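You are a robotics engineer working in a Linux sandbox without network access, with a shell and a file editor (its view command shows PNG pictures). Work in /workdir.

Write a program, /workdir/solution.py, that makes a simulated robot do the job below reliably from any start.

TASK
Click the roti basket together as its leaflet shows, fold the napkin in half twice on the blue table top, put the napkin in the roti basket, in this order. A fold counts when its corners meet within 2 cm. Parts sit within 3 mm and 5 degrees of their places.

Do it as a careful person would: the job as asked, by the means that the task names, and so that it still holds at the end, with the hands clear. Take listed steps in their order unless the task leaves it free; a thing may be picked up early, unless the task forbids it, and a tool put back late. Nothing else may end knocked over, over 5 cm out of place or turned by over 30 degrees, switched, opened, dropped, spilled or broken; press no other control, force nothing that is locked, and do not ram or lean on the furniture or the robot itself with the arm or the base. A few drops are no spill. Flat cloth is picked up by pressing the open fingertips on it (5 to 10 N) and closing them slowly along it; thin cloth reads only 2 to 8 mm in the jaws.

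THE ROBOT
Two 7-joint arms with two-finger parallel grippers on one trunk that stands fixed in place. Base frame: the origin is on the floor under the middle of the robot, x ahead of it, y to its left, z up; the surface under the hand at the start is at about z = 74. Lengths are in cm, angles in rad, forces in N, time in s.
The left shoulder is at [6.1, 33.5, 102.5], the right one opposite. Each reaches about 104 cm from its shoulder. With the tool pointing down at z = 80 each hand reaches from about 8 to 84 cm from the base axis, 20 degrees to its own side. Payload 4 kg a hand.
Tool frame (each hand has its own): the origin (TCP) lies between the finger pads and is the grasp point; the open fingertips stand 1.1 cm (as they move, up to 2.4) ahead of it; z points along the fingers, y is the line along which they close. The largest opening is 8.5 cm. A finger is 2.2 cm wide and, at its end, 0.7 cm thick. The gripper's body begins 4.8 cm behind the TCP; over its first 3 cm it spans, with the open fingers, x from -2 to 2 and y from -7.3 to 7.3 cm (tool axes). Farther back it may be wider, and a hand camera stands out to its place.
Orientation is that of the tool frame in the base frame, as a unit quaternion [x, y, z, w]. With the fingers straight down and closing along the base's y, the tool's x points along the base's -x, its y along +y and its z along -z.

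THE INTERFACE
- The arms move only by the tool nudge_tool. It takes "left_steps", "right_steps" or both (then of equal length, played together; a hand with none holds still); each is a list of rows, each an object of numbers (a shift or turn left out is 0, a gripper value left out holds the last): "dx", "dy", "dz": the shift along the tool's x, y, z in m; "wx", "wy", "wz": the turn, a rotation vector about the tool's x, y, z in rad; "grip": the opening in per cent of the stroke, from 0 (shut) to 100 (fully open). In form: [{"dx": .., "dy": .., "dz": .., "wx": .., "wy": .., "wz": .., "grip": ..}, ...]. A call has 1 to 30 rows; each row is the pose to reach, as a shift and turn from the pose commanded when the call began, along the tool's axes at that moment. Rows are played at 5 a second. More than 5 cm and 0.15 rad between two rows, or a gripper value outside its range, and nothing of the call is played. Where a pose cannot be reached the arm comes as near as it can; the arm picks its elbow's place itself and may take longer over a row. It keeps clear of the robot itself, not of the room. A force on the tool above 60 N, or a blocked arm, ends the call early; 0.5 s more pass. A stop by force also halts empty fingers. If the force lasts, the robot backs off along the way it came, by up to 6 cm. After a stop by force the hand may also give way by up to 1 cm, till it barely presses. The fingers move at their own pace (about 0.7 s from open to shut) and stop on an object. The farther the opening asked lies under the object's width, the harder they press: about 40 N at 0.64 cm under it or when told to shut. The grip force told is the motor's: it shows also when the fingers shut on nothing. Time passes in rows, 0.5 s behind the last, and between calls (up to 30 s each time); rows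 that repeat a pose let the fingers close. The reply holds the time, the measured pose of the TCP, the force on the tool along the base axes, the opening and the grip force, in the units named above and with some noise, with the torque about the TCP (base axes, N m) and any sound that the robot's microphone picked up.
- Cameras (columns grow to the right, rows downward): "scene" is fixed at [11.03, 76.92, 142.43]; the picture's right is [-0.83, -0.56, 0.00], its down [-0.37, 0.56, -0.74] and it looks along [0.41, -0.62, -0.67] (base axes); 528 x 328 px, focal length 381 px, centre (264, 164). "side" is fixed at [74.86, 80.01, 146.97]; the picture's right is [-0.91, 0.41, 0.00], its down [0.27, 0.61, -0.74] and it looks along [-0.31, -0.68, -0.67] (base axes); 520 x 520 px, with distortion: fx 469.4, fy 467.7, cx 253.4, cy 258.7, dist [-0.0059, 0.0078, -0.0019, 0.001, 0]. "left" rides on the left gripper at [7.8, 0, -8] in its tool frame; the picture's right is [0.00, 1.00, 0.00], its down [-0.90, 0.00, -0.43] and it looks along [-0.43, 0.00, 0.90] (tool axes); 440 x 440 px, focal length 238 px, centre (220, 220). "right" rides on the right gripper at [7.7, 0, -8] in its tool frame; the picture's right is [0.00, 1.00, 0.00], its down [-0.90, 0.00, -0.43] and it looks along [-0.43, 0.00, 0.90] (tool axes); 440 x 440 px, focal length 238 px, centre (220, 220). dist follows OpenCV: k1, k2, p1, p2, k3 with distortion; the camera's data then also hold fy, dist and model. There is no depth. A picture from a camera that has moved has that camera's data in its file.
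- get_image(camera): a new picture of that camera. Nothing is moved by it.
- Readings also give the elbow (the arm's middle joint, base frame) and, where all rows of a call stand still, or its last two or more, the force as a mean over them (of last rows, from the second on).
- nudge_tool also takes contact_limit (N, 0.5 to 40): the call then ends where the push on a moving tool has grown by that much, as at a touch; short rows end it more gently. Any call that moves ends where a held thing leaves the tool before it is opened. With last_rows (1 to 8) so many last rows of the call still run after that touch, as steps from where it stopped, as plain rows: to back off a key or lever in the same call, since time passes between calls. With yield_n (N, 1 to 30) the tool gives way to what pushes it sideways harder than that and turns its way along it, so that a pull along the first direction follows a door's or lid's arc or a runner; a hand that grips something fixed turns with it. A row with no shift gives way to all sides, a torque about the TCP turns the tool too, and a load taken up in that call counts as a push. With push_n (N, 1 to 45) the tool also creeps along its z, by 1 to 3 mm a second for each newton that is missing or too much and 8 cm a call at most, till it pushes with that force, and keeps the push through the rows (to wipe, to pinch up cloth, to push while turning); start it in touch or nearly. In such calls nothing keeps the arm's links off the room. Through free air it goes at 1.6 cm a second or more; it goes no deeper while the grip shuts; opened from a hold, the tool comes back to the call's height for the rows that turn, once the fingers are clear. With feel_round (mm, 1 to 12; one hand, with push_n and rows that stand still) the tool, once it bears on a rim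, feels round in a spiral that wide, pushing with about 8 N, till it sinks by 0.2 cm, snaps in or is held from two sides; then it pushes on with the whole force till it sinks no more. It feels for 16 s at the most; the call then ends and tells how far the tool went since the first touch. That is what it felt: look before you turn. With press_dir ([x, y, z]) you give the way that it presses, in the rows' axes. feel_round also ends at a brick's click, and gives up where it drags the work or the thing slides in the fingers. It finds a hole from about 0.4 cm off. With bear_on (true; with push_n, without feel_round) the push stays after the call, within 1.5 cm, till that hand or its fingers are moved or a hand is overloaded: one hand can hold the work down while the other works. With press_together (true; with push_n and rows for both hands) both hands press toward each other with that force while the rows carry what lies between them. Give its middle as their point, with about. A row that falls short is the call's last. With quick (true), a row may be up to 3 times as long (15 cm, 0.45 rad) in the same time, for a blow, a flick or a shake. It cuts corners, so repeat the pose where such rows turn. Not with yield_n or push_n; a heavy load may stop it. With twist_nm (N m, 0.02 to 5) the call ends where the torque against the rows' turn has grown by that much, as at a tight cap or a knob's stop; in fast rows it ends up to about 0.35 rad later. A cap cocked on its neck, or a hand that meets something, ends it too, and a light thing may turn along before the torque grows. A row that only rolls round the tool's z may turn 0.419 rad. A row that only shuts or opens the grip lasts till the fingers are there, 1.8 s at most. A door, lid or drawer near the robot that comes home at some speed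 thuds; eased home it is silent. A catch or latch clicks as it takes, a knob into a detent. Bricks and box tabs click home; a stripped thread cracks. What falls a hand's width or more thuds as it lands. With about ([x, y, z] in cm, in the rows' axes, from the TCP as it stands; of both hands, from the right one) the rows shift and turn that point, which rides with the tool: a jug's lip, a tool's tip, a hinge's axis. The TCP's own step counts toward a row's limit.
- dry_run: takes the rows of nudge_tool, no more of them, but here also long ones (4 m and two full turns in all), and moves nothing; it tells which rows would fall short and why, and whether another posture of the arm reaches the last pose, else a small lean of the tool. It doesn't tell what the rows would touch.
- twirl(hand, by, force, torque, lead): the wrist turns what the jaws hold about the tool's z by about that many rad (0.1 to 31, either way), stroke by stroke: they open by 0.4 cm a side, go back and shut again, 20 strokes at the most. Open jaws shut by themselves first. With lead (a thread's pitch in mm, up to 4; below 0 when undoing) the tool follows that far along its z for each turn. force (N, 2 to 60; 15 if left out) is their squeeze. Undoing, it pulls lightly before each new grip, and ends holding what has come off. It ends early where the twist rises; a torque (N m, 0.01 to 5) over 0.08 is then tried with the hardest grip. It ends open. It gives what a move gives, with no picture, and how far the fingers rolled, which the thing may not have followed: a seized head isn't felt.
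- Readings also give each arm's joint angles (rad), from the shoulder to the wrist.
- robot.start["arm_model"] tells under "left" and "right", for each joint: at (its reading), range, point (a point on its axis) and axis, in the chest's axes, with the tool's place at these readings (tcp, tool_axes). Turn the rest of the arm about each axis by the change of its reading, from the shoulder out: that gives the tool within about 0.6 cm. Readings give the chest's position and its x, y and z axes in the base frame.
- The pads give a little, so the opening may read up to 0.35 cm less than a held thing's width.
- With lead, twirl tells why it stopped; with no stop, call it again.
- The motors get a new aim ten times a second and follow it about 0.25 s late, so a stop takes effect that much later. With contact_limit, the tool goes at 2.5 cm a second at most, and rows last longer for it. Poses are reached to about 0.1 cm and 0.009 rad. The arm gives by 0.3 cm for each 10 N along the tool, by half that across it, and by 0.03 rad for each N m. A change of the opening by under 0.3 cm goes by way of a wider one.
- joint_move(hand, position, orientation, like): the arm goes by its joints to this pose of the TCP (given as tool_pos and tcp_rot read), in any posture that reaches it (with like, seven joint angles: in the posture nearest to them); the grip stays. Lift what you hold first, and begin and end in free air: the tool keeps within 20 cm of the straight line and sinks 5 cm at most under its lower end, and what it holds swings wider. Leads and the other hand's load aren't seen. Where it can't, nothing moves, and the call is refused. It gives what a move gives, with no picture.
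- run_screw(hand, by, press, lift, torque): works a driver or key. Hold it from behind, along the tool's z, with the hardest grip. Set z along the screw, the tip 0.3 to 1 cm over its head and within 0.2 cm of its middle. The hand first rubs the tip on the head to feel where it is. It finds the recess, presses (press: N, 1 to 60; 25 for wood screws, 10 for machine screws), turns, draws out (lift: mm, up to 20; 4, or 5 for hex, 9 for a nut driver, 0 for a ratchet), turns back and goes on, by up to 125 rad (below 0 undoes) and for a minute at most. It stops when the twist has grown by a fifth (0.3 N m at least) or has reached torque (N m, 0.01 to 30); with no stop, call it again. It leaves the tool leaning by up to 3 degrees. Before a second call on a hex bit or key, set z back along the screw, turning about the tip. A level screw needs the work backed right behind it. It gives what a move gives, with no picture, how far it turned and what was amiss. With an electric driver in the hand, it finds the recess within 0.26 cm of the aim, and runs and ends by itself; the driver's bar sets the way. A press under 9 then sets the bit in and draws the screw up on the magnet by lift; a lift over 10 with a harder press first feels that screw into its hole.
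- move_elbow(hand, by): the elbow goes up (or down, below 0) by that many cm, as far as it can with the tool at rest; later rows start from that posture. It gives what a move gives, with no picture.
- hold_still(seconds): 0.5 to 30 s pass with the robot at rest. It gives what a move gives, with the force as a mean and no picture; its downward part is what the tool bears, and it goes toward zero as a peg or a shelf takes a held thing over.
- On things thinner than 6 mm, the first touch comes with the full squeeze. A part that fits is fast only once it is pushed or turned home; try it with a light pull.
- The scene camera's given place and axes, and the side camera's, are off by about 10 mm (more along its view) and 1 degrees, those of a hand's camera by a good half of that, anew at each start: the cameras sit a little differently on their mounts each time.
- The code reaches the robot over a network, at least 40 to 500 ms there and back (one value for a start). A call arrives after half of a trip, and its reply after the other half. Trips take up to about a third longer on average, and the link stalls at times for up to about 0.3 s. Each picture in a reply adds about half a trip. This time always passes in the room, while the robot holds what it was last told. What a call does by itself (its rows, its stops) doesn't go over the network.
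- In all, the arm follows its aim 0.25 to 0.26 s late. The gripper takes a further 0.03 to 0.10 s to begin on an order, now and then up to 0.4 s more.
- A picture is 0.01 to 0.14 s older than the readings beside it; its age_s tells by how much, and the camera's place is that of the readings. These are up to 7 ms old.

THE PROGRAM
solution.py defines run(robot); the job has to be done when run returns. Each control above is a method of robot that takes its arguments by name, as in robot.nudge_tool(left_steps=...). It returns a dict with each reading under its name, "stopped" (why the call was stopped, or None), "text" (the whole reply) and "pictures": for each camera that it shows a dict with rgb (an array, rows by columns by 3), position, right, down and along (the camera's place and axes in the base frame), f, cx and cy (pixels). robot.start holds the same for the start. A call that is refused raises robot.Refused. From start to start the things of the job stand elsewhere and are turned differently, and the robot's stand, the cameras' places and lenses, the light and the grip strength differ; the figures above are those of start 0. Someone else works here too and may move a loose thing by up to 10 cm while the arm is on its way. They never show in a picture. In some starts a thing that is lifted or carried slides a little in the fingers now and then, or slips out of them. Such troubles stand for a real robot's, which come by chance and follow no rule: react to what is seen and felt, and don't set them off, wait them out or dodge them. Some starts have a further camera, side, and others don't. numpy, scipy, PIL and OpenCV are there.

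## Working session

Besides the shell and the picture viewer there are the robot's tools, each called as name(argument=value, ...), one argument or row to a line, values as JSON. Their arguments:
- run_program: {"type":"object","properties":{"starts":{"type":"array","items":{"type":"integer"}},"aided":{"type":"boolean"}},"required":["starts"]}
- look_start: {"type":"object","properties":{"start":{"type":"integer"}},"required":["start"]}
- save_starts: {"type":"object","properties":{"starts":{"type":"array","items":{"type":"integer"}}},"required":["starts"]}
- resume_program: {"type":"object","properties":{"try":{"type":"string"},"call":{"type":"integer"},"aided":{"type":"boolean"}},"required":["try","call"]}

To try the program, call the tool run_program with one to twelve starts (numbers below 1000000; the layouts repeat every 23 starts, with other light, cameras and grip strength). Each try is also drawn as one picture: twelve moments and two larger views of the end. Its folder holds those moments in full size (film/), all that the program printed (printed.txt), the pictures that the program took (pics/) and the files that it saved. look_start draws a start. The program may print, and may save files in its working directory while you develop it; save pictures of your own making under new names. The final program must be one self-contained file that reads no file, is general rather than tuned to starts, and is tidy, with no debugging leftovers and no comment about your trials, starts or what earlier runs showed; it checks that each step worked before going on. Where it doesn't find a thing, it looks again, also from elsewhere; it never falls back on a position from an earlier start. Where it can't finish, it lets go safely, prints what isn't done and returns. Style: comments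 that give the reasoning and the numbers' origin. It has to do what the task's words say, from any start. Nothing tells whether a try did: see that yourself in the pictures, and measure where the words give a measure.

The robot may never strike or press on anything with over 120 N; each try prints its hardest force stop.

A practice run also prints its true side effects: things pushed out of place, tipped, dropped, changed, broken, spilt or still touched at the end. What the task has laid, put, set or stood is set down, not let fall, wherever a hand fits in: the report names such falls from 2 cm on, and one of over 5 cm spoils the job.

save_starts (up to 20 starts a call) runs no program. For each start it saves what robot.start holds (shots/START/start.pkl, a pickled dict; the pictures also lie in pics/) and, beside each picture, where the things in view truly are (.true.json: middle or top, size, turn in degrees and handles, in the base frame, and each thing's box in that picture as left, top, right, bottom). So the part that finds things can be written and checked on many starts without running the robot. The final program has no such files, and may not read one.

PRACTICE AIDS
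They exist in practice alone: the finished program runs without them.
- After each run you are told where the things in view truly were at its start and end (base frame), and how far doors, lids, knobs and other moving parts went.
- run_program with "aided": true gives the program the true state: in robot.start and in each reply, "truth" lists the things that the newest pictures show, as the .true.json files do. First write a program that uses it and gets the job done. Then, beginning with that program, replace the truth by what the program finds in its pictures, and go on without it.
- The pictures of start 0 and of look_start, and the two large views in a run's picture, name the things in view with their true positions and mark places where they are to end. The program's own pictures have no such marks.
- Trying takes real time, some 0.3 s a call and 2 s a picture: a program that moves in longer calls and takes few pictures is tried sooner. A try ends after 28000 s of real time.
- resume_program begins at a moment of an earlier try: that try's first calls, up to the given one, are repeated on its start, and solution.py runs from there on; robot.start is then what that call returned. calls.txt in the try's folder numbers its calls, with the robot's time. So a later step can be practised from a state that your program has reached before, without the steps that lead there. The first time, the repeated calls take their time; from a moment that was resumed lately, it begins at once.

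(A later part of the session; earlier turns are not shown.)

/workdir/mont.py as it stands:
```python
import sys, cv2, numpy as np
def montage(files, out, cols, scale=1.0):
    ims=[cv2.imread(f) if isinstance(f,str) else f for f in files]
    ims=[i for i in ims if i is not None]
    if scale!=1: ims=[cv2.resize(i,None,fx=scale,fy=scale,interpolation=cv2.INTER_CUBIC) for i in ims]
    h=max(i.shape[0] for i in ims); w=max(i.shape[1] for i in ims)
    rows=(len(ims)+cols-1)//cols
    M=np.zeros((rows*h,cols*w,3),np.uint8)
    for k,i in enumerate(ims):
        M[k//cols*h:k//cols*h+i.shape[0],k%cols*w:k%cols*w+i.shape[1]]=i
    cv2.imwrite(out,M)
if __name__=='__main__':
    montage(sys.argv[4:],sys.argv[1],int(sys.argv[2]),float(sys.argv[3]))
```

run_program(
  starts=[669,672,674,675,676,677,678,679,680,681,682,683],
)

```text
start 669: the program ran to its end; ended at 497 s after 268 calls; force stops 0; side effects: none; picture: runs/073_start669/film.png
truly, at the start (base frame, cm): roti basket middle [55.9, -33.5, 76.2], turned 85.0 degrees; steam grid middle [48.7, 18.9, 74.8], turned -91.0 degrees; steam grid middle [49.5, 39.0, 74.8], turned 68.0 degrees; basket handle middle [68.0, 33.8, 77.2], turned -90.0 degrees; rim trim middle [40.6, -25.5, 74.6], turned -97.0 degrees; basket handle middle [68.0, 26.8, 77.2], turned -90.0 degrees; rim trim middle [85.8, -35.1, 74.6], turned -177.0 degrees; napkin middle [56.3, 2.1, 74.1], its own corners [[39.9, 16.9, 74.9], [41.4, -13.2, 74.1], [71.7, -12.3, 74.2], [70.2, 17.9, 74.1]], 100% lying open; blue table top top [70.0, -6.7, 74.0], turned -90.0 degrees; roti basket top [55.9, -33.5, 75.2], turned 85.0 degrees
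truly, at the end (base frame, cm): roti basket middle [53.1, -29.6, 76.2], turned 40.0 degrees; steam grid middle [56.8, -26.3, 75.2], turned -140.0 degrees; steam grid middle [49.4, -32.8, 75.2], turned -140.0 degrees; basket handle middle [44.8, -36.7, 80.0], turned -140.0 degrees; rim trim middle [46.6, -21.9, 78.3], turned -140.0 degrees; basket handle middle [61.4, -22.5, 80.0], turned -140.0 degrees; rim trim middle [59.7, -37.3, 78.3], turned -140.0 degrees; napkin middle [53.5, -30.8, 76.1], its own corners [[51.5, -20.6, 75.3], [52.2, -21.2, 76.0], [51.4, -21.0, 75.5], [51.2, -21.3, 75.4]], 26% lying open; blue table top top [70.0, -6.7, 74.0], turned -90.0 degrees; roti basket top [53.1, -29.6, 75.2], turned 40.0 degrees
it slipped out of the fingers; looking again

start 672: the program ran to its end; ended at 496 s after 223 calls; force stops 0; side effects: none; picture: runs/073_start672/film.png
truly, at the start (base frame, cm): roti basket middle [50.5, -26.1, 76.2], turned -97.0 degrees; steam grid middle [44.1, 32.6, 74.8], turned -93.0 degrees; steam grid middle [46.0, 51.4, 74.8], turned 115.0 degrees; basket handle middle [63.0, 43.8, 77.2], turned -90.0 degrees; rim trim middle [33.7, -25.5, 74.6], turned -94.0 degrees; basket handle middle [63.0, 36.8, 77.2], turned -90.0 degrees; rim trim middle [73.1, -18.4, 74.6], turned 63.0 degrees; napkin middle [52.6, 7.2, 74.0], its own corners [[36.2, 22.2, 74.1], [37.6, -8.0, 74.1], [68.0, -7.3, 74.2], [66.6, 23.0, 74.1]], 100% lying open; blue table top top [65.0, 3.3, 74.0], turned -90.0 degrees; roti basket top [50.5, -26.1, 75.2], turned -97.0 degrees; roti basket leaflet middle [83.1, 13.9, 87.3], turned -92.0 degrees
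truly, at the end (base frame, cm): roti basket middle [56.0, -27.0, 76.2], turned -98.0 degrees; steam grid middle [56.5, -22.1, 75.2], turned 82.0 degrees; steam grid middle [55.1, -32.0, 75.2], turned 81.0 degrees; basket handle middle [63.0, 43.8, 77.2], turned -90.0 degrees; rim trim middle [65.1, -28.8, 75.8], turned -99.0 degrees; basket handle middle [63.0, 36.8, 77.2], turned -90.0 degrees; rim trim middle [73.1, -18.4, 74.6], turned 63.0 degrees; napkin middle [52.6, 7.2, 74.0], its own corners [[36.3, 22.2, 74.1], [37.6, -8.0, 74.1], [68.0, -7.3, 74.2], [66.6, 23.0, 74.1]], 100% lying open; blue table top top [65.0, 3.3, 74.0], turned -90.0 degrees; roti basket top [56.0, -27.0, 75.2], turned -98.0 degrees
it slipped out of the fingers; looking again
it slipped out of the fingers; looking again
Stopped: a trim does not go into its place. Not done: the trims, setting the basket ready, the handles, folding the napkin, putting the napkin in the basket.

start 674: the program ran to its end; ended at 646 s after 322 calls; force stops 0; side effects: none; picture: runs/073_start674/film.png
truly, at the start (base frame, cm): roti basket middle [56.0, -37.8, 76.2], turned -85.0 degrees; steam grid middle [48.1, 22.2, 74.8], turned -60.0 degrees; steam grid middle [48.1, 43.8, 74.8], turned 41.0 degrees; basket handle middle [68.0, 33.8, 77.2], turned -90.0 degrees; rim trim middle [39.8, -30.0, 74.6], turned -91.0 degrees; basket handle middle [68.0, 26.8, 77.2], turned -90.0 degrees; rim trim middle [87.3, -27.1, 74.6], turned -20.0 degrees; napkin middle [54.3, -5.6, 74.0], its own corners [[39.2, 10.7, 74.1], [38.1, -19.5, 74.1], [68.4, -21.2, 74.2], [69.5, 9.0, 74.1]], 100% lying open; blue table top top [70.0, -6.7, 74.0], turned -90.0 degrees; roti basket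 top [56.0, -37.8, 75.2], turned -85.0 degrees
truly, at the end (base frame, cm): roti basket middle [56.3, -37.7, 76.2], turned -140.0 degrees; steam grid middle [52.5, -40.9, 75.2], turned -140.0 degrees; steam grid middle [60.2, -34.3, 75.2], turned 40.0 degrees; basket handle middle [64.7, -30.7, 80.0], turned -140.0 degrees; rim trim middle [49.8, -29.9, 78.3], turned -140.0 degrees; basket handle middle [48.0, -44.7, 80.0], turned 40.0 degrees; rim trim middle [62.8, -45.5, 78.3], turned 40.0 degrees; napkin middle [55.9, -39.2, 75.9], its own corners [[53.9, -29.0, 75.5], [53.6, -29.3, 75.8], [53.5, -29.4, 75.5], [53.5, -29.8, 75.4]], 26% lying open; blue table top top [70.0, -6.7, 74.0], turned -90.0 degrees; roti basket top [56.3, -37.7, 75.2], turned -140.0 degrees
a grid is not where it was; looking again
it slipped out of the fingers; looking again

start 675: the program ran to its end; ended at 496 s after 273 calls; force stops 0; side effects: none; picture: runs/073_start675/film.png
truly, at the start (base frame, cm): roti basket middle [55.3, -37.9, 76.2], turned -90.0 degrees; steam grid middle [51.8, 19.1, 74.8], turned -90.0 degrees; steam grid middle [46.5, 36.4, 74.8], turned -9.0 degrees; basket handle middle [68.0, 33.8, 77.2], turned -90.0 degrees; rim trim middle [39.8, -34.9, 74.6], turned 95.0 degrees; basket handle middle [68.0, 26.8, 77.2], turned -90.0 degrees; rim trim middle [81.1, -35.6, 74.6], turned 75.0 degrees; napkin middle [56.2, -6.4, 74.0], its own corners [[39.4, 8.2, 74.1], [41.7, -22.0, 74.1], [72.0, -20.4, 74.2], [69.8, 9.8, 74.1]], 100% lying open; blue table top top [70.0, -6.7, 74.0], turned -90.0 degrees; roti basket top [55.3, -37.9, 75.2], turned -90.0 degrees; roti basket leaflet middle [87.4, -4.2, 87.3], turned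 -87.0 degrees
truly, at the end (base frame, cm): roti basket middle [56.8, -38.1, 76.2], turned -140.0 degrees; steam grid middle [52.9, -41.4, 75.2], turned -140.0 degrees; steam grid middle [60.8, -34.9, 75.2], turned -140.0 degrees; basket handle middle [65.2, -31.1, 80.0], turned -140.0 degrees; rim trim middle [63.4, -45.9, 78.3], turned 40.0 degrees; basket handle middle [48.5, -45.2, 80.0], turned 40.0 degrees; rim trim middle [50.3, -30.4, 78.3], turned 40.0 degrees; napkin middle [56.7, -39.1, 76.0], its own corners [[54.4, -28.8, 75.3], [54.9, -29.4, 75.8], [53.8, -29.4, 75.4], [54.1, -29.5, 75.4]], 26% lying open; blue table top top [70.0, -6.7, 74.0], turned -90.0 degrees; roti basket top [56.8, -38.1, 75.2], turned -140.0 degrees

start 676: the program ran to its end; ended at 539 s after 272 calls; force stops 0; side effects: none; picture: runs/073_start676/film.png
truly, at the start (base frame, cm): roti basket middle [65.6, -40.2, 76.2], turned -69.0 degrees; steam grid middle [55.5, 14.2, 74.8], turned -90.0 degrees; steam grid middle [56.9, 32.6, 74.8], turned -33.0 degrees; basket handle middle [73.0, 28.8, 77.2], turned -90.0 degrees; rim trim middle [45.9, -37.3, 74.6], turned -79.0 degrees; basket handle middle [73.0, 21.8, 77.2], turned -90.0 degrees; rim trim middle [81.3, -12.4, 74.6], turned 81.0 degrees; napkin middle [62.6, -7.8, 74.0], its own corners [[46.3, 7.2, 74.1], [47.6, -23.0, 74.1], [78.0, -22.3, 74.2], [76.6, 8.0, 74.1]], 100% lying open; blue table top top [75.0, -11.7, 74.0], turned -90.0 degrees; roti basket top [65.6, -40.2, 75.2], turned -69.0 degrees
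truly, at the end (base frame, cm): roti basket middle [60.8, -39.6, 76.2], turned -139.0 degrees; steam grid middle [56.9, -42.9, 75.2], turned -140.0 degrees; steam grid middle [64.6, -36.2, 75.2], turned -139.0 degrees; basket handle middle [69.1, -32.5, 80.0], turned -140.0 degrees; rim trim middle [54.2, -31.9, 78.3], turned -139.0 degrees; basket handle middle [52.5, -46.7, 80.0], turned -139.0 degrees; rim trim middle [67.4, -47.3, 78.3], turned 41.0 degrees; napkin middle [59.9, -41.1, 76.0], its own corners [[56.1, -31.6, 75.3], [57.3, -31.6, 75.6], [56.4, -31.6, 75.4], [56.1, -32.2, 75.4]], 25% lying open; blue table top top [75.0, -11.7, 74.0], turned -90.0 degrees; roti basket top [60.8, -39.6, 75.2], turned -139.0 degrees

start 677: the program ran to its end; ended at 683 s after 287 calls; force stops 0; side effects: none; picture: runs/073_start677/film.png
truly, at the start (base frame, cm): roti basket middle [48.5, -32.1, 76.2], turned 89.0 degrees; steam grid middle [37.8, 23.8, 74.8], turned 72.0 degrees; steam grid middle [41.8, 43.4, 74.8], turned -140.0 degrees; basket handle middle [58.0, 33.7, 77.2], turned -90.0 degrees; rim trim middle [29.6, -37.1, 74.6], turned 109.0 degrees; basket handle middle [58.0, 26.8, 77.2], turned -90.0 degrees; rim trim middle [64.4, -38.9, 74.6], turned 78.0 degrees; napkin middle [47.6, -2.8, 74.0], its own corners [[31.3, 12.2, 74.1], [32.6, -18.1, 74.1], [63.0, -17.3, 74.2], [61.6, 12.9, 74.1]], 100% lying open; blue table top top [60.0, -6.7, 74.0], turned -90.0 degrees; roti basket top [48.5, -32.1, 75.2], turned 89.0 degrees; roti basket leaflet middle [76.1, -2.9, 87.3], turned -90.0 degrees
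truly, at the end (base frame, cm): roti basket middle [50.4, -36.9, 76.2], turned 40.0 degrees; steam grid middle [46.4, -40.2, 75.2], turned 40.0 degrees; steam grid middle [54.4, -33.5, 75.2], turned 40.0 degrees; basket handle middle [58.8, -29.9, 80.0], turned 41.0 degrees; rim trim middle [43.9, -29.1, 78.3], turned 40.0 degrees; basket handle middle [42.1, -43.9, 80.0], turned -140.0 degrees; rim trim middle [56.9, -44.7, 78.3], turned 40.0 degrees; napkin middle [49.3, -38.7, 76.0], its own corners [[45.8, -29.3, 75.3], [46.6, -29.1, 75.7], [45.9, -29.2, 75.3], [45.5, -29.8, 75.3]], 26% lying open; blue table top top [60.0, -6.7, 74.0], turned -90.0 degrees; roti basket top [50.4, -36.9, 75.2], turned 40.0 degrees
it slipped out of the fingers; looking again

start 678: the program ran to its end; ended at 505 s after 258 calls; force stops 0; side effects: none; picture: runs/073_start678/film.png
truly, at the start (base frame, cm): roti basket middle [56.5, -42.2, 76.2], turned -90.0 degrees; steam grid middle [50.4, 16.7, 74.8], turned -67.0 degrees; steam grid middle [47.5, 33.9, 74.8], turned 103.0 degrees; basket handle middle [68.0, 23.7, 77.2], turned -90.0 degrees; rim trim middle [40.4, -42.8, 74.6], turned 113.0 degrees; basket handle middle [68.0, 16.8, 77.2], turned -90.0 degrees; rim trim middle [77.4, -39.5, 74.6], turned -149.0 degrees; napkin middle [57.1, -10.3, 74.0], its own corners [[40.1, 3.9, 74.1], [42.9, -26.2, 74.1], [73.1, -24.0, 74.2], [70.4, 6.1, 74.1]], 100% lying open; blue table top top [70.0, -16.7, 74.0], turned -90.0 degrees; roti basket top [56.5, -42.2, 75.2], turned -90.0 degrees
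truly, at the end (base frame, cm): roti basket middle [55.9, -42.9, 76.2], turned -139.0 degrees; steam grid middle [51.9, -46.2, 75.2], turned -139.0 degrees; steam grid middle [59.7, -39.7, 75.2], turned 41.0 degrees; basket handle middle [47.7, -50.0, 80.0], turned -140.0 degrees; rim trim middle [49.3, -35.2, 78.3], turned 41.0 degrees; basket handle middle [64.2, -35.7, 80.0], turned -140.0 degrees; rim trim middle [62.6, -50.5, 78.3], turned -139.0 degrees; napkin middle [55.4, -44.8, 76.0], its own corners [[53.1, -35.0, 75.3], [53.3, -34.7, 75.7], [52.2, -35.2, 75.4], [53.1, -35.5, 75.4]], 26% lying open; blue table top top [70.0, -16.7, 74.0], turned -90.0 degrees

start 679: the program ran to its end; ended at 489 s after 258 calls; force stops 0; side effects: none; picture: runs/073_start679/film.png
truly, at the start (base frame, cm): roti basket middle [46.4, -38.0, 76.2], turned -88.0 degrees; steam grid middle [44.6, 21.8, 74.8], turned -89.0 degrees; steam grid middle [47.0, 40.4, 74.8], turned 30.0 degrees; basket handle middle [63.0, 28.7, 77.2], turned -90.0 degrees; rim trim middle [32.2, -18.5, 74.6], turned -92.0 degrees; basket handle middle [63.0, 21.8, 77.2], turned -90.0 degrees; rim trim middle [73.0, -46.6, 74.6], turned 46.0 degrees; napkin middle [52.6, -7.8, 74.0], its own corners [[36.3, 7.2, 74.1], [37.6, -23.1, 74.1], [68.0, -22.3, 74.2], [66.6, 7.9, 74.1]], 100% lying open; blue table top top [65.0, -11.7, 74.0], turned -90.0 degrees; roti basket top [46.4, -38.0, 75.2], turned -88.0 degrees
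truly, at the end (base frame, cm): roti basket middle [54.8, -39.8, 76.2], turned -140.0 degrees; steam grid middle [50.9, -43.2, 75.2], turned -140.0 degrees; steam grid middle [58.6, -36.4, 75.2], turned 41.0 degrees; basket handle middle [46.5, -46.9, 80.0], turned 40.0 degrees; rim trim middle [61.4, -47.6, 78.3], turned -140.0 degrees; basket handle middle [63.1, -32.8, 80.0], turned -140.0 degrees; rim trim middle [48.2, -32.1, 78.3], turned 41.0 degrees; napkin middle [55.3, -41.0, 75.9], its own corners [[54.3, -30.4, 75.4], [53.6, -31.2, 75.9], [53.4, -31.2, 75.5], [53.6, -31.2, 75.5]], 27% lying open; blue table top top [65.0, -11.7, 74.0], turned -90.0 degrees; roti basket top [54.8, -39.8, 75.2], turned -140.0 degrees

start 680: the program ran to its end; ended at 599 s after 280 calls; force stops 0; side effects: none; picture: runs/073_start680/film.png
truly, at the start (base frame, cm): roti basket middle [61.6, -43.2, 76.2], turned -90.0 degrees; steam grid middle [53.5, 12.7, 74.8], turned 65.0 degrees; steam grid middle [59.5, 35.1, 74.8], turned -88.0 degrees; basket handle middle [73.0, 23.8, 77.2], turned -90.0 degrees; rim trim middle [44.2, -43.7, 74.6], turned -81.0 degrees; basket handle middle [73.0, 16.8, 77.2], turned -90.0 degrees; rim trim middle [85.9, -35.1, 74.6], turned -85.0 degrees; napkin middle [62.6, -12.8, 74.0], its own corners [[46.3, 2.2, 74.1], [47.6, -28.0, 74.1], [78.0, -27.3, 74.2], [76.6, 3.0, 74.1]], 100% lying open; blue table top top [75.0, -16.7, 74.0], turned -90.0 degrees; roti basket top [61.6, -43.2, 75.2], turned -90.0 degrees
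truly, at the end (base frame, cm): roti basket middle [61.8, -44.8, 76.2], turned -140.0 degrees; steam grid middle [57.9, -48.1, 75.2], turned 40.0 degrees; steam grid middle [65.5, -41.4, 75.2], turned -140.0 degrees; basket handle middle [70.1, -37.7, 80.0], turned -140.0 degrees; rim trim middle [55.2, -37.0, 78.3], turned -140.0 degrees; basket handle middle [53.5, -51.8, 80.0], turned -140.0 degrees; rim trim middle [68.3, -52.5, 78.3], turned -140.0 degrees; napkin middle [63.1, -45.9, 75.9], its own corners [[64.0, -35.0, 75.5], [63.1, -36.6, 76.2], [62.8, -36.5, 75.4], [63.5, -35.8, 75.5]], 27% lying open; blue table top top [75.0, -16.7, 74.0], turned -90.0 degrees; roti basket top [61.8, -44.8, 75.2], turned -140.0 degrees

start 681: the program ran to its end; ended at 501 s after 252 calls; force stops 0; side effects: none; picture: runs/073_start681/film.png
truly, at the start (base frame, cm): roti basket middle [54.9, -37.8, 76.2], turned -91.0 degrees; steam grid middle [49.6, 18.0, 74.8], turned -91.0 degrees; steam grid middle [44.6, 41.9, 74.8], turned 164.0 degrees; basket handle middle [68.0, 33.8, 77.2], turned -90.0 degrees; rim trim middle [40.0, -38.3, 74.6], turned 99.0 degrees; basket handle middle [68.0, 26.8, 77.2], turned -90.0 degrees; rim trim middle [76.6, -38.0, 74.6], turned 167.0 degrees; napkin middle [57.6, -2.8, 74.0], its own corners [[41.2, 12.2, 74.1], [42.6, -18.0, 74.1], [73.0, -17.3, 74.2], [71.6, 13.0, 74.1]], 100% lying open; blue table top top [70.0, -6.7, 74.0], turned -90.0 degrees; roti basket top [54.9, -37.8, 75.2], turned -91.0 degrees
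truly, at the end (base frame, cm): roti basket middle [55.8, -34.3, 76.2], turned -141.0 degrees; steam grid middle [51.9, -37.5, 75.2], turned -141.0 degrees; steam grid middle [59.7, -30.9, 75.2], turned 40.0 degrees; basket handle middle [64.3, -27.4, 80.0], turned -141.0 degrees; rim trim middle [62.2, -42.1, 78.3], turned 39.0 degrees; basket handle middle [47.4, -41.2, 80.0], turned 39.0 degrees; rim trim middle [49.4, -26.4, 78.3], turned 39.0 degrees; napkin middle [56.8, -36.1, 76.1], its own corners [[55.7, -26.0, 75.6], [55.8, -26.3, 76.2], [55.5, -26.1, 75.9], [55.3, -26.6, 75.5]], 26% lying open; blue table top top [70.0, -6.7, 74.0], turned -90.0 degrees; roti basket top [55.8, -34.3, 75.2], turned -141.0 degrees

start 682: the program ran to its end; ended at 544 s after 267 calls; force stops 0; side effects: none; picture: runs/073_start682/film.png
truly, at the start (base frame, cm): roti basket middle [49.7, -37.9, 76.2], turned 80.0 degrees; steam grid middle [42.2, 23.5, 74.8], turned -92.0 degrees; steam grid middle [53.6, 42.8, 74.8], turned 76.0 degrees; basket handle middle [63.0, 33.8, 77.2], turned -90.0 degrees; rim trim middle [34.3, -39.1, 74.6], turned -83.0 degrees; basket handle middle [63.0, 26.8, 77.2], turned -90.0 degrees; rim trim middle [68.8, -33.6, 74.6], turned 103.0 degrees; napkin middle [52.8, -1.0, 74.0], its own corners [[36.4, 14.0, 74.1], [37.8, -16.2, 74.1], [68.2, -15.4, 74.2], [66.8, 14.8, 74.1]], 100% lying open; blue table top top [65.0, -6.7, 74.0], turned -90.0 degrees; roti basket top [49.7, -37.9, 75.2], turned 80.0 degrees
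truly, at the end (base frame, cm): roti basket middle [53.0, -33.0, 76.2], turned 40.0 degrees; steam grid middle [49.2, -36.3, 75.2], turned 40.0 degrees; steam grid middle [56.8, -29.5, 75.2], turned 40.0 degrees; basket handle middle [61.3, -25.9, 80.0], turned -139.0 degrees; rim trim middle [46.4, -25.2, 78.3], turned -140.0 degrees; basket handle middle [44.7, -40.0, 80.0], turned 40.0 degrees; rim trim middle [59.5, -40.7, 78.3], turned 40.0 degrees; napkin middle [53.2, -34.6, 76.1], its own corners [[51.0, -24.9, 75.3], [51.2, -24.6, 75.7], [50.6, -24.7, 75.5], [50.4, -25.4, 75.3]], 26% lying open; blue table top top [65.0, -6.7, 74.0], turned -90.0 degrees; roti basket top [53.0, -33.0, 75.2], turned 40.0 degrees
a grid is not where it was; looking again

start 683: the program ran to its end; ended at 593 s after 313 calls; force stops 0; side effects: none; picture: runs/073_start683/film.png
truly, at the start (base frame, cm): roti basket middle [56.0, -35.2, 76.2], turned -90.0 degrees; steam grid middle [49.5, 22.1, 74.8], turned -84.0 degrees; steam grid middle [51.3, 41.0, 74.8], turned -135.0 degrees; basket handle middle [68.0, 33.8, 77.2], turned -90.0 degrees; rim trim middle [42.8, -43.3, 74.6], turned 87.0 degrees; basket handle middle [68.0, 26.8, 77.2], turned -90.0 degrees; rim trim middle [85.1, -36.2, 74.6], turned -23.0 degrees; napkin middle [54.3, -2.8, 74.0], its own corners [[40.0, 14.2, 74.1], [37.5, -15.9, 74.1], [67.6, -19.1, 74.2], [70.2, 11.0, 74.1]], 100% lying open; blue table top top [70.0, -6.7, 74.0], turned -90.0 degrees; roti basket top [56.0, -35.2, 75.2], turned -90.0 degrees; roti basket leaflet middle [86.7, -6.4, 87.3], turned -84.0 degrees
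truly, at the end (base frame, cm): roti basket middle [55.5, -35.4, 76.2], turned -140.0 degrees; steam grid middle [51.6, -38.6, 75.2], turned -140.0 degrees; steam grid middle [59.4, -32.1, 75.2], turned -140.0 degrees; basket handle middle [63.9, -28.4, 80.0], turned -140.0 degrees; rim trim middle [49.0, -27.6, 78.3], turned 40.0 degrees; basket handle middle [47.2, -42.4, 80.0], turned 40.0 degrees; rim trim middle [62.0, -43.1, 78.3], turned -140.0 degrees; napkin middle [55.3, -36.4, 76.1], its own corners [[53.6, -25.9, 75.3], [54.1, -26.8, 75.9], [52.9, -26.9, 75.5], [53.2, -26.6, 75.5]], 26% lying open; blue table top top [70.0, -6.7, 74.0], turned -90.0 degrees; roti basket top [55.5, -35.4, 75.2], turned -140.0 degrees
it slipped out of the fingers; looking again
it slipped out of the fingers; looking again
```

```bash
cd /workdir; cmp solution.py runs/073_start683/solution.py && echo "same as tested"; grep -nE 'DEV|open\(|pickle|truth|imwrite' solution.py; python - <<'E'
import numpy as np
C={669:[[51.5,-20.6,75.3],[52.2,-21.2,76.0],[51.4,-21.0,75.5],[51.2,-21.3,75.4]],674:[[53.9,-29.0,75.5],[53.6,-29.3,75.8],[53.5,-29.4,75.5],[53.5,-29.8,75.4]],675:[[54.4,-28.8,75.3],[54.9,-29.4,75.8],[53.8,-29.4,75.4],[54.1,-29.5,75.4]],676:[[56.1,-31.6,75.3],[57.3,-31.6,75.6],[56.4,-31.6,75.4],[56.1,-32.2,75.4]],677:[[45.8,-29.3,75.3],[46.6,-29.1,75.7],[45.9,-29.2,75.3],[45.5,-29.8,75.3]],678:[[53.1,-35.0,75.3],[53.3,-34.7,75.7],[52.2,-35.2,75.4],[53.1,-35.5,75.4]],679:[[54.3,-30.4,75.4],[53.6,-31.2,75.9],[53.4,-31.2,75.5],[53.6,-31.2,75.5]],680:[[64.0,-35.0,75.5],[63.1,-36.6,76.2],[62.8,-36.5,75.4],[63.5,-35.8,75.5]],681:[[55.7,-26.0,75.6],[55.8,-26.3,76.2],[55.5,-26.1,75.9],[55.3,-26.6,75.5]],682:[[51.0,-24.9,75.3],[51.2,-24.6,75.7],[50.6,-24.7,75.5],[50.4,-25.4,75.3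]],683:[[53.6,-25.9,75.3],[54.1,-26.8,75.9],[52.9,-26.9,75.5],[53.2,-26.6,75.5]]}
P={674:[56.3,-37.7,52.5,-40.9,60.2,-34.3,49.8,-29.9,62.8,-45.5,64.7,-30.7,48.0,-44.7],675:[56.8,-38.1,52.9,-41.4,60.8,-34.9,63.4,-45.9,50.3,-30.4,65.2,-31.1,48.5,-45.2],676:[60.8,-39.6,56.9,-42.9,64.6,-36.2,54.2,-31.9,67.4,-47.3,69.1,-32.5,52.5,-46.7],677:[50.4,-36.9,46.4,-40.2,54.4,-33.5,43.9,-29.1,56.9,-44.7,58.8,-29.9,42.1,-43.9],678:[55.9,-42.9,51.9,-46.2,59.7,-39.7,49.3,-35.2,62.6,-50.5,47.7,-50.0,64.2,-35.7],679:[54.8,-39.8,50.9,-43.2,58.6,-36.4,61.4,-47.6,48.2,-32.1,46.5,-46.9,63.1,-32.8],680:[61.8,-44.8,57.9,-48.1,65.5,-41.4,55.2,-37.0,68.3,-52.5,70.1,-37.7,53.5,-51.8],681:[55.8,-34.3,51.9,-37.5,59.7,-30.9,62.2,-42.1,49.4,-26.4,64.3,-27.4,47.4,-41.2],682:[53.0,-33.0,49.2,-36.3,56.8,-29.5,46.4,-25.2,59.5,-40.7,61.3,-25.9,44.7,-40.0],683:[55.5,-35.4,51.6,-38.6,59.4,-32.1,49.0,-27.6,62.0,-43.1,63.9,-28.4,47.2,-42.4]}
for s,c in C.items():
    c=np.array(c); o=''
    if s in P:
        p=np.array(P[s]).reshape(-1,2); q=(p[1:]-p[0])@[1,1j]; u=q[4]-q[5]; q=q/(u/abs(u)); q=abs(q.real)+1j*abs(q.imag)
        o=abs(q-[5.05,5.05,10.13j,10.13j,10.9,10.9]).round(2)
    print(s,'corners',np.linalg.norm(c[:,None]-c,axis=2).max().round(2),'parts off',o)
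E
python mont.py m.png 4 0.8 $(for s in 674 675 676 677 678 679 680 681 682 683 669 672; do ls runs/073_start$s/pics/*.png | tail -1; done)
```

```text
same as tested
669 corners 1.17 parts off 
674 corners 0.9 parts off [0.08 0.16 0.04 0.04 0.05 0.05]
675 corners 1.17 parts off [0.06 0.15 0.09 0.05 0.08 0.07]
676 corners 1.36 parts off [0.06 0.12 0.02 0.02 0.02 0.02]
677 corners 1.36 parts off [0.14 0.2  0.04 0.04 0.05 0.05]
678 corners 1.24 parts off [0.18 0.11 0.06 0.09 0.05 0.09]
679 corners 1.21 parts off [0.14 0.14 0.09 0.05 0.04 0.06]
680 corners 1.96 parts off [0.06 0.2  0.09 0.06 0.04 0.06]
681 corners 0.91 parts off [0.01 0.21 0.05 0.05 0.06 0.04]
682 corners 1.2 parts off [0.06 0.24 0.09 0.06 0.04 0.06]
683 corners 1.27 parts off [0.05 0.06 0.04 0.06 0.05 0.05]
```

View /workdir/m.png

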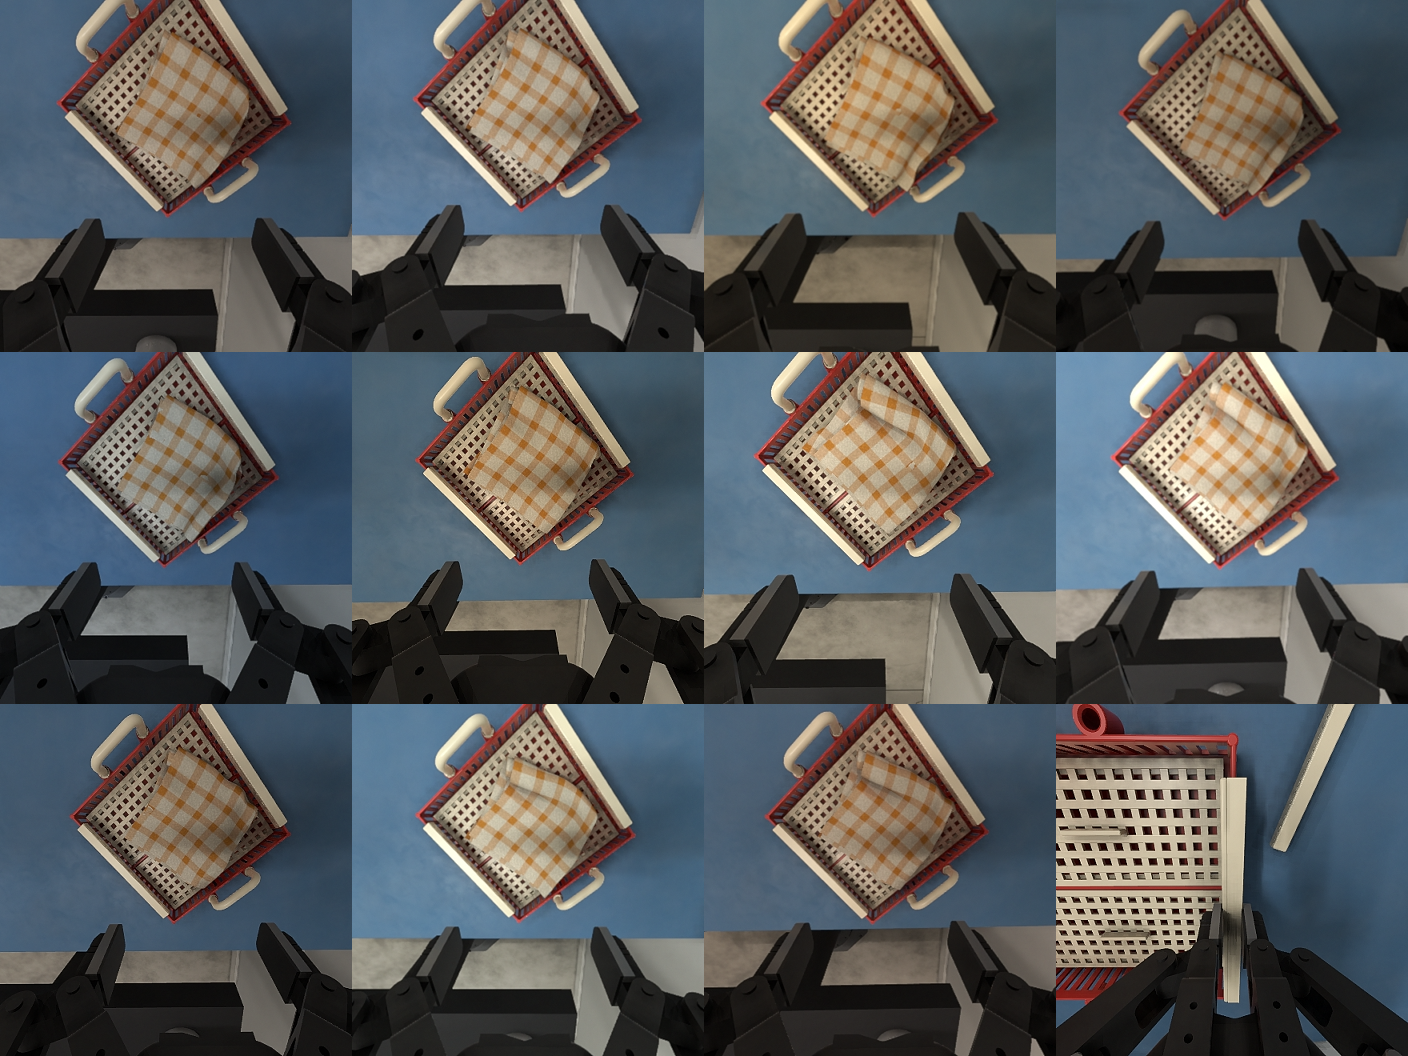

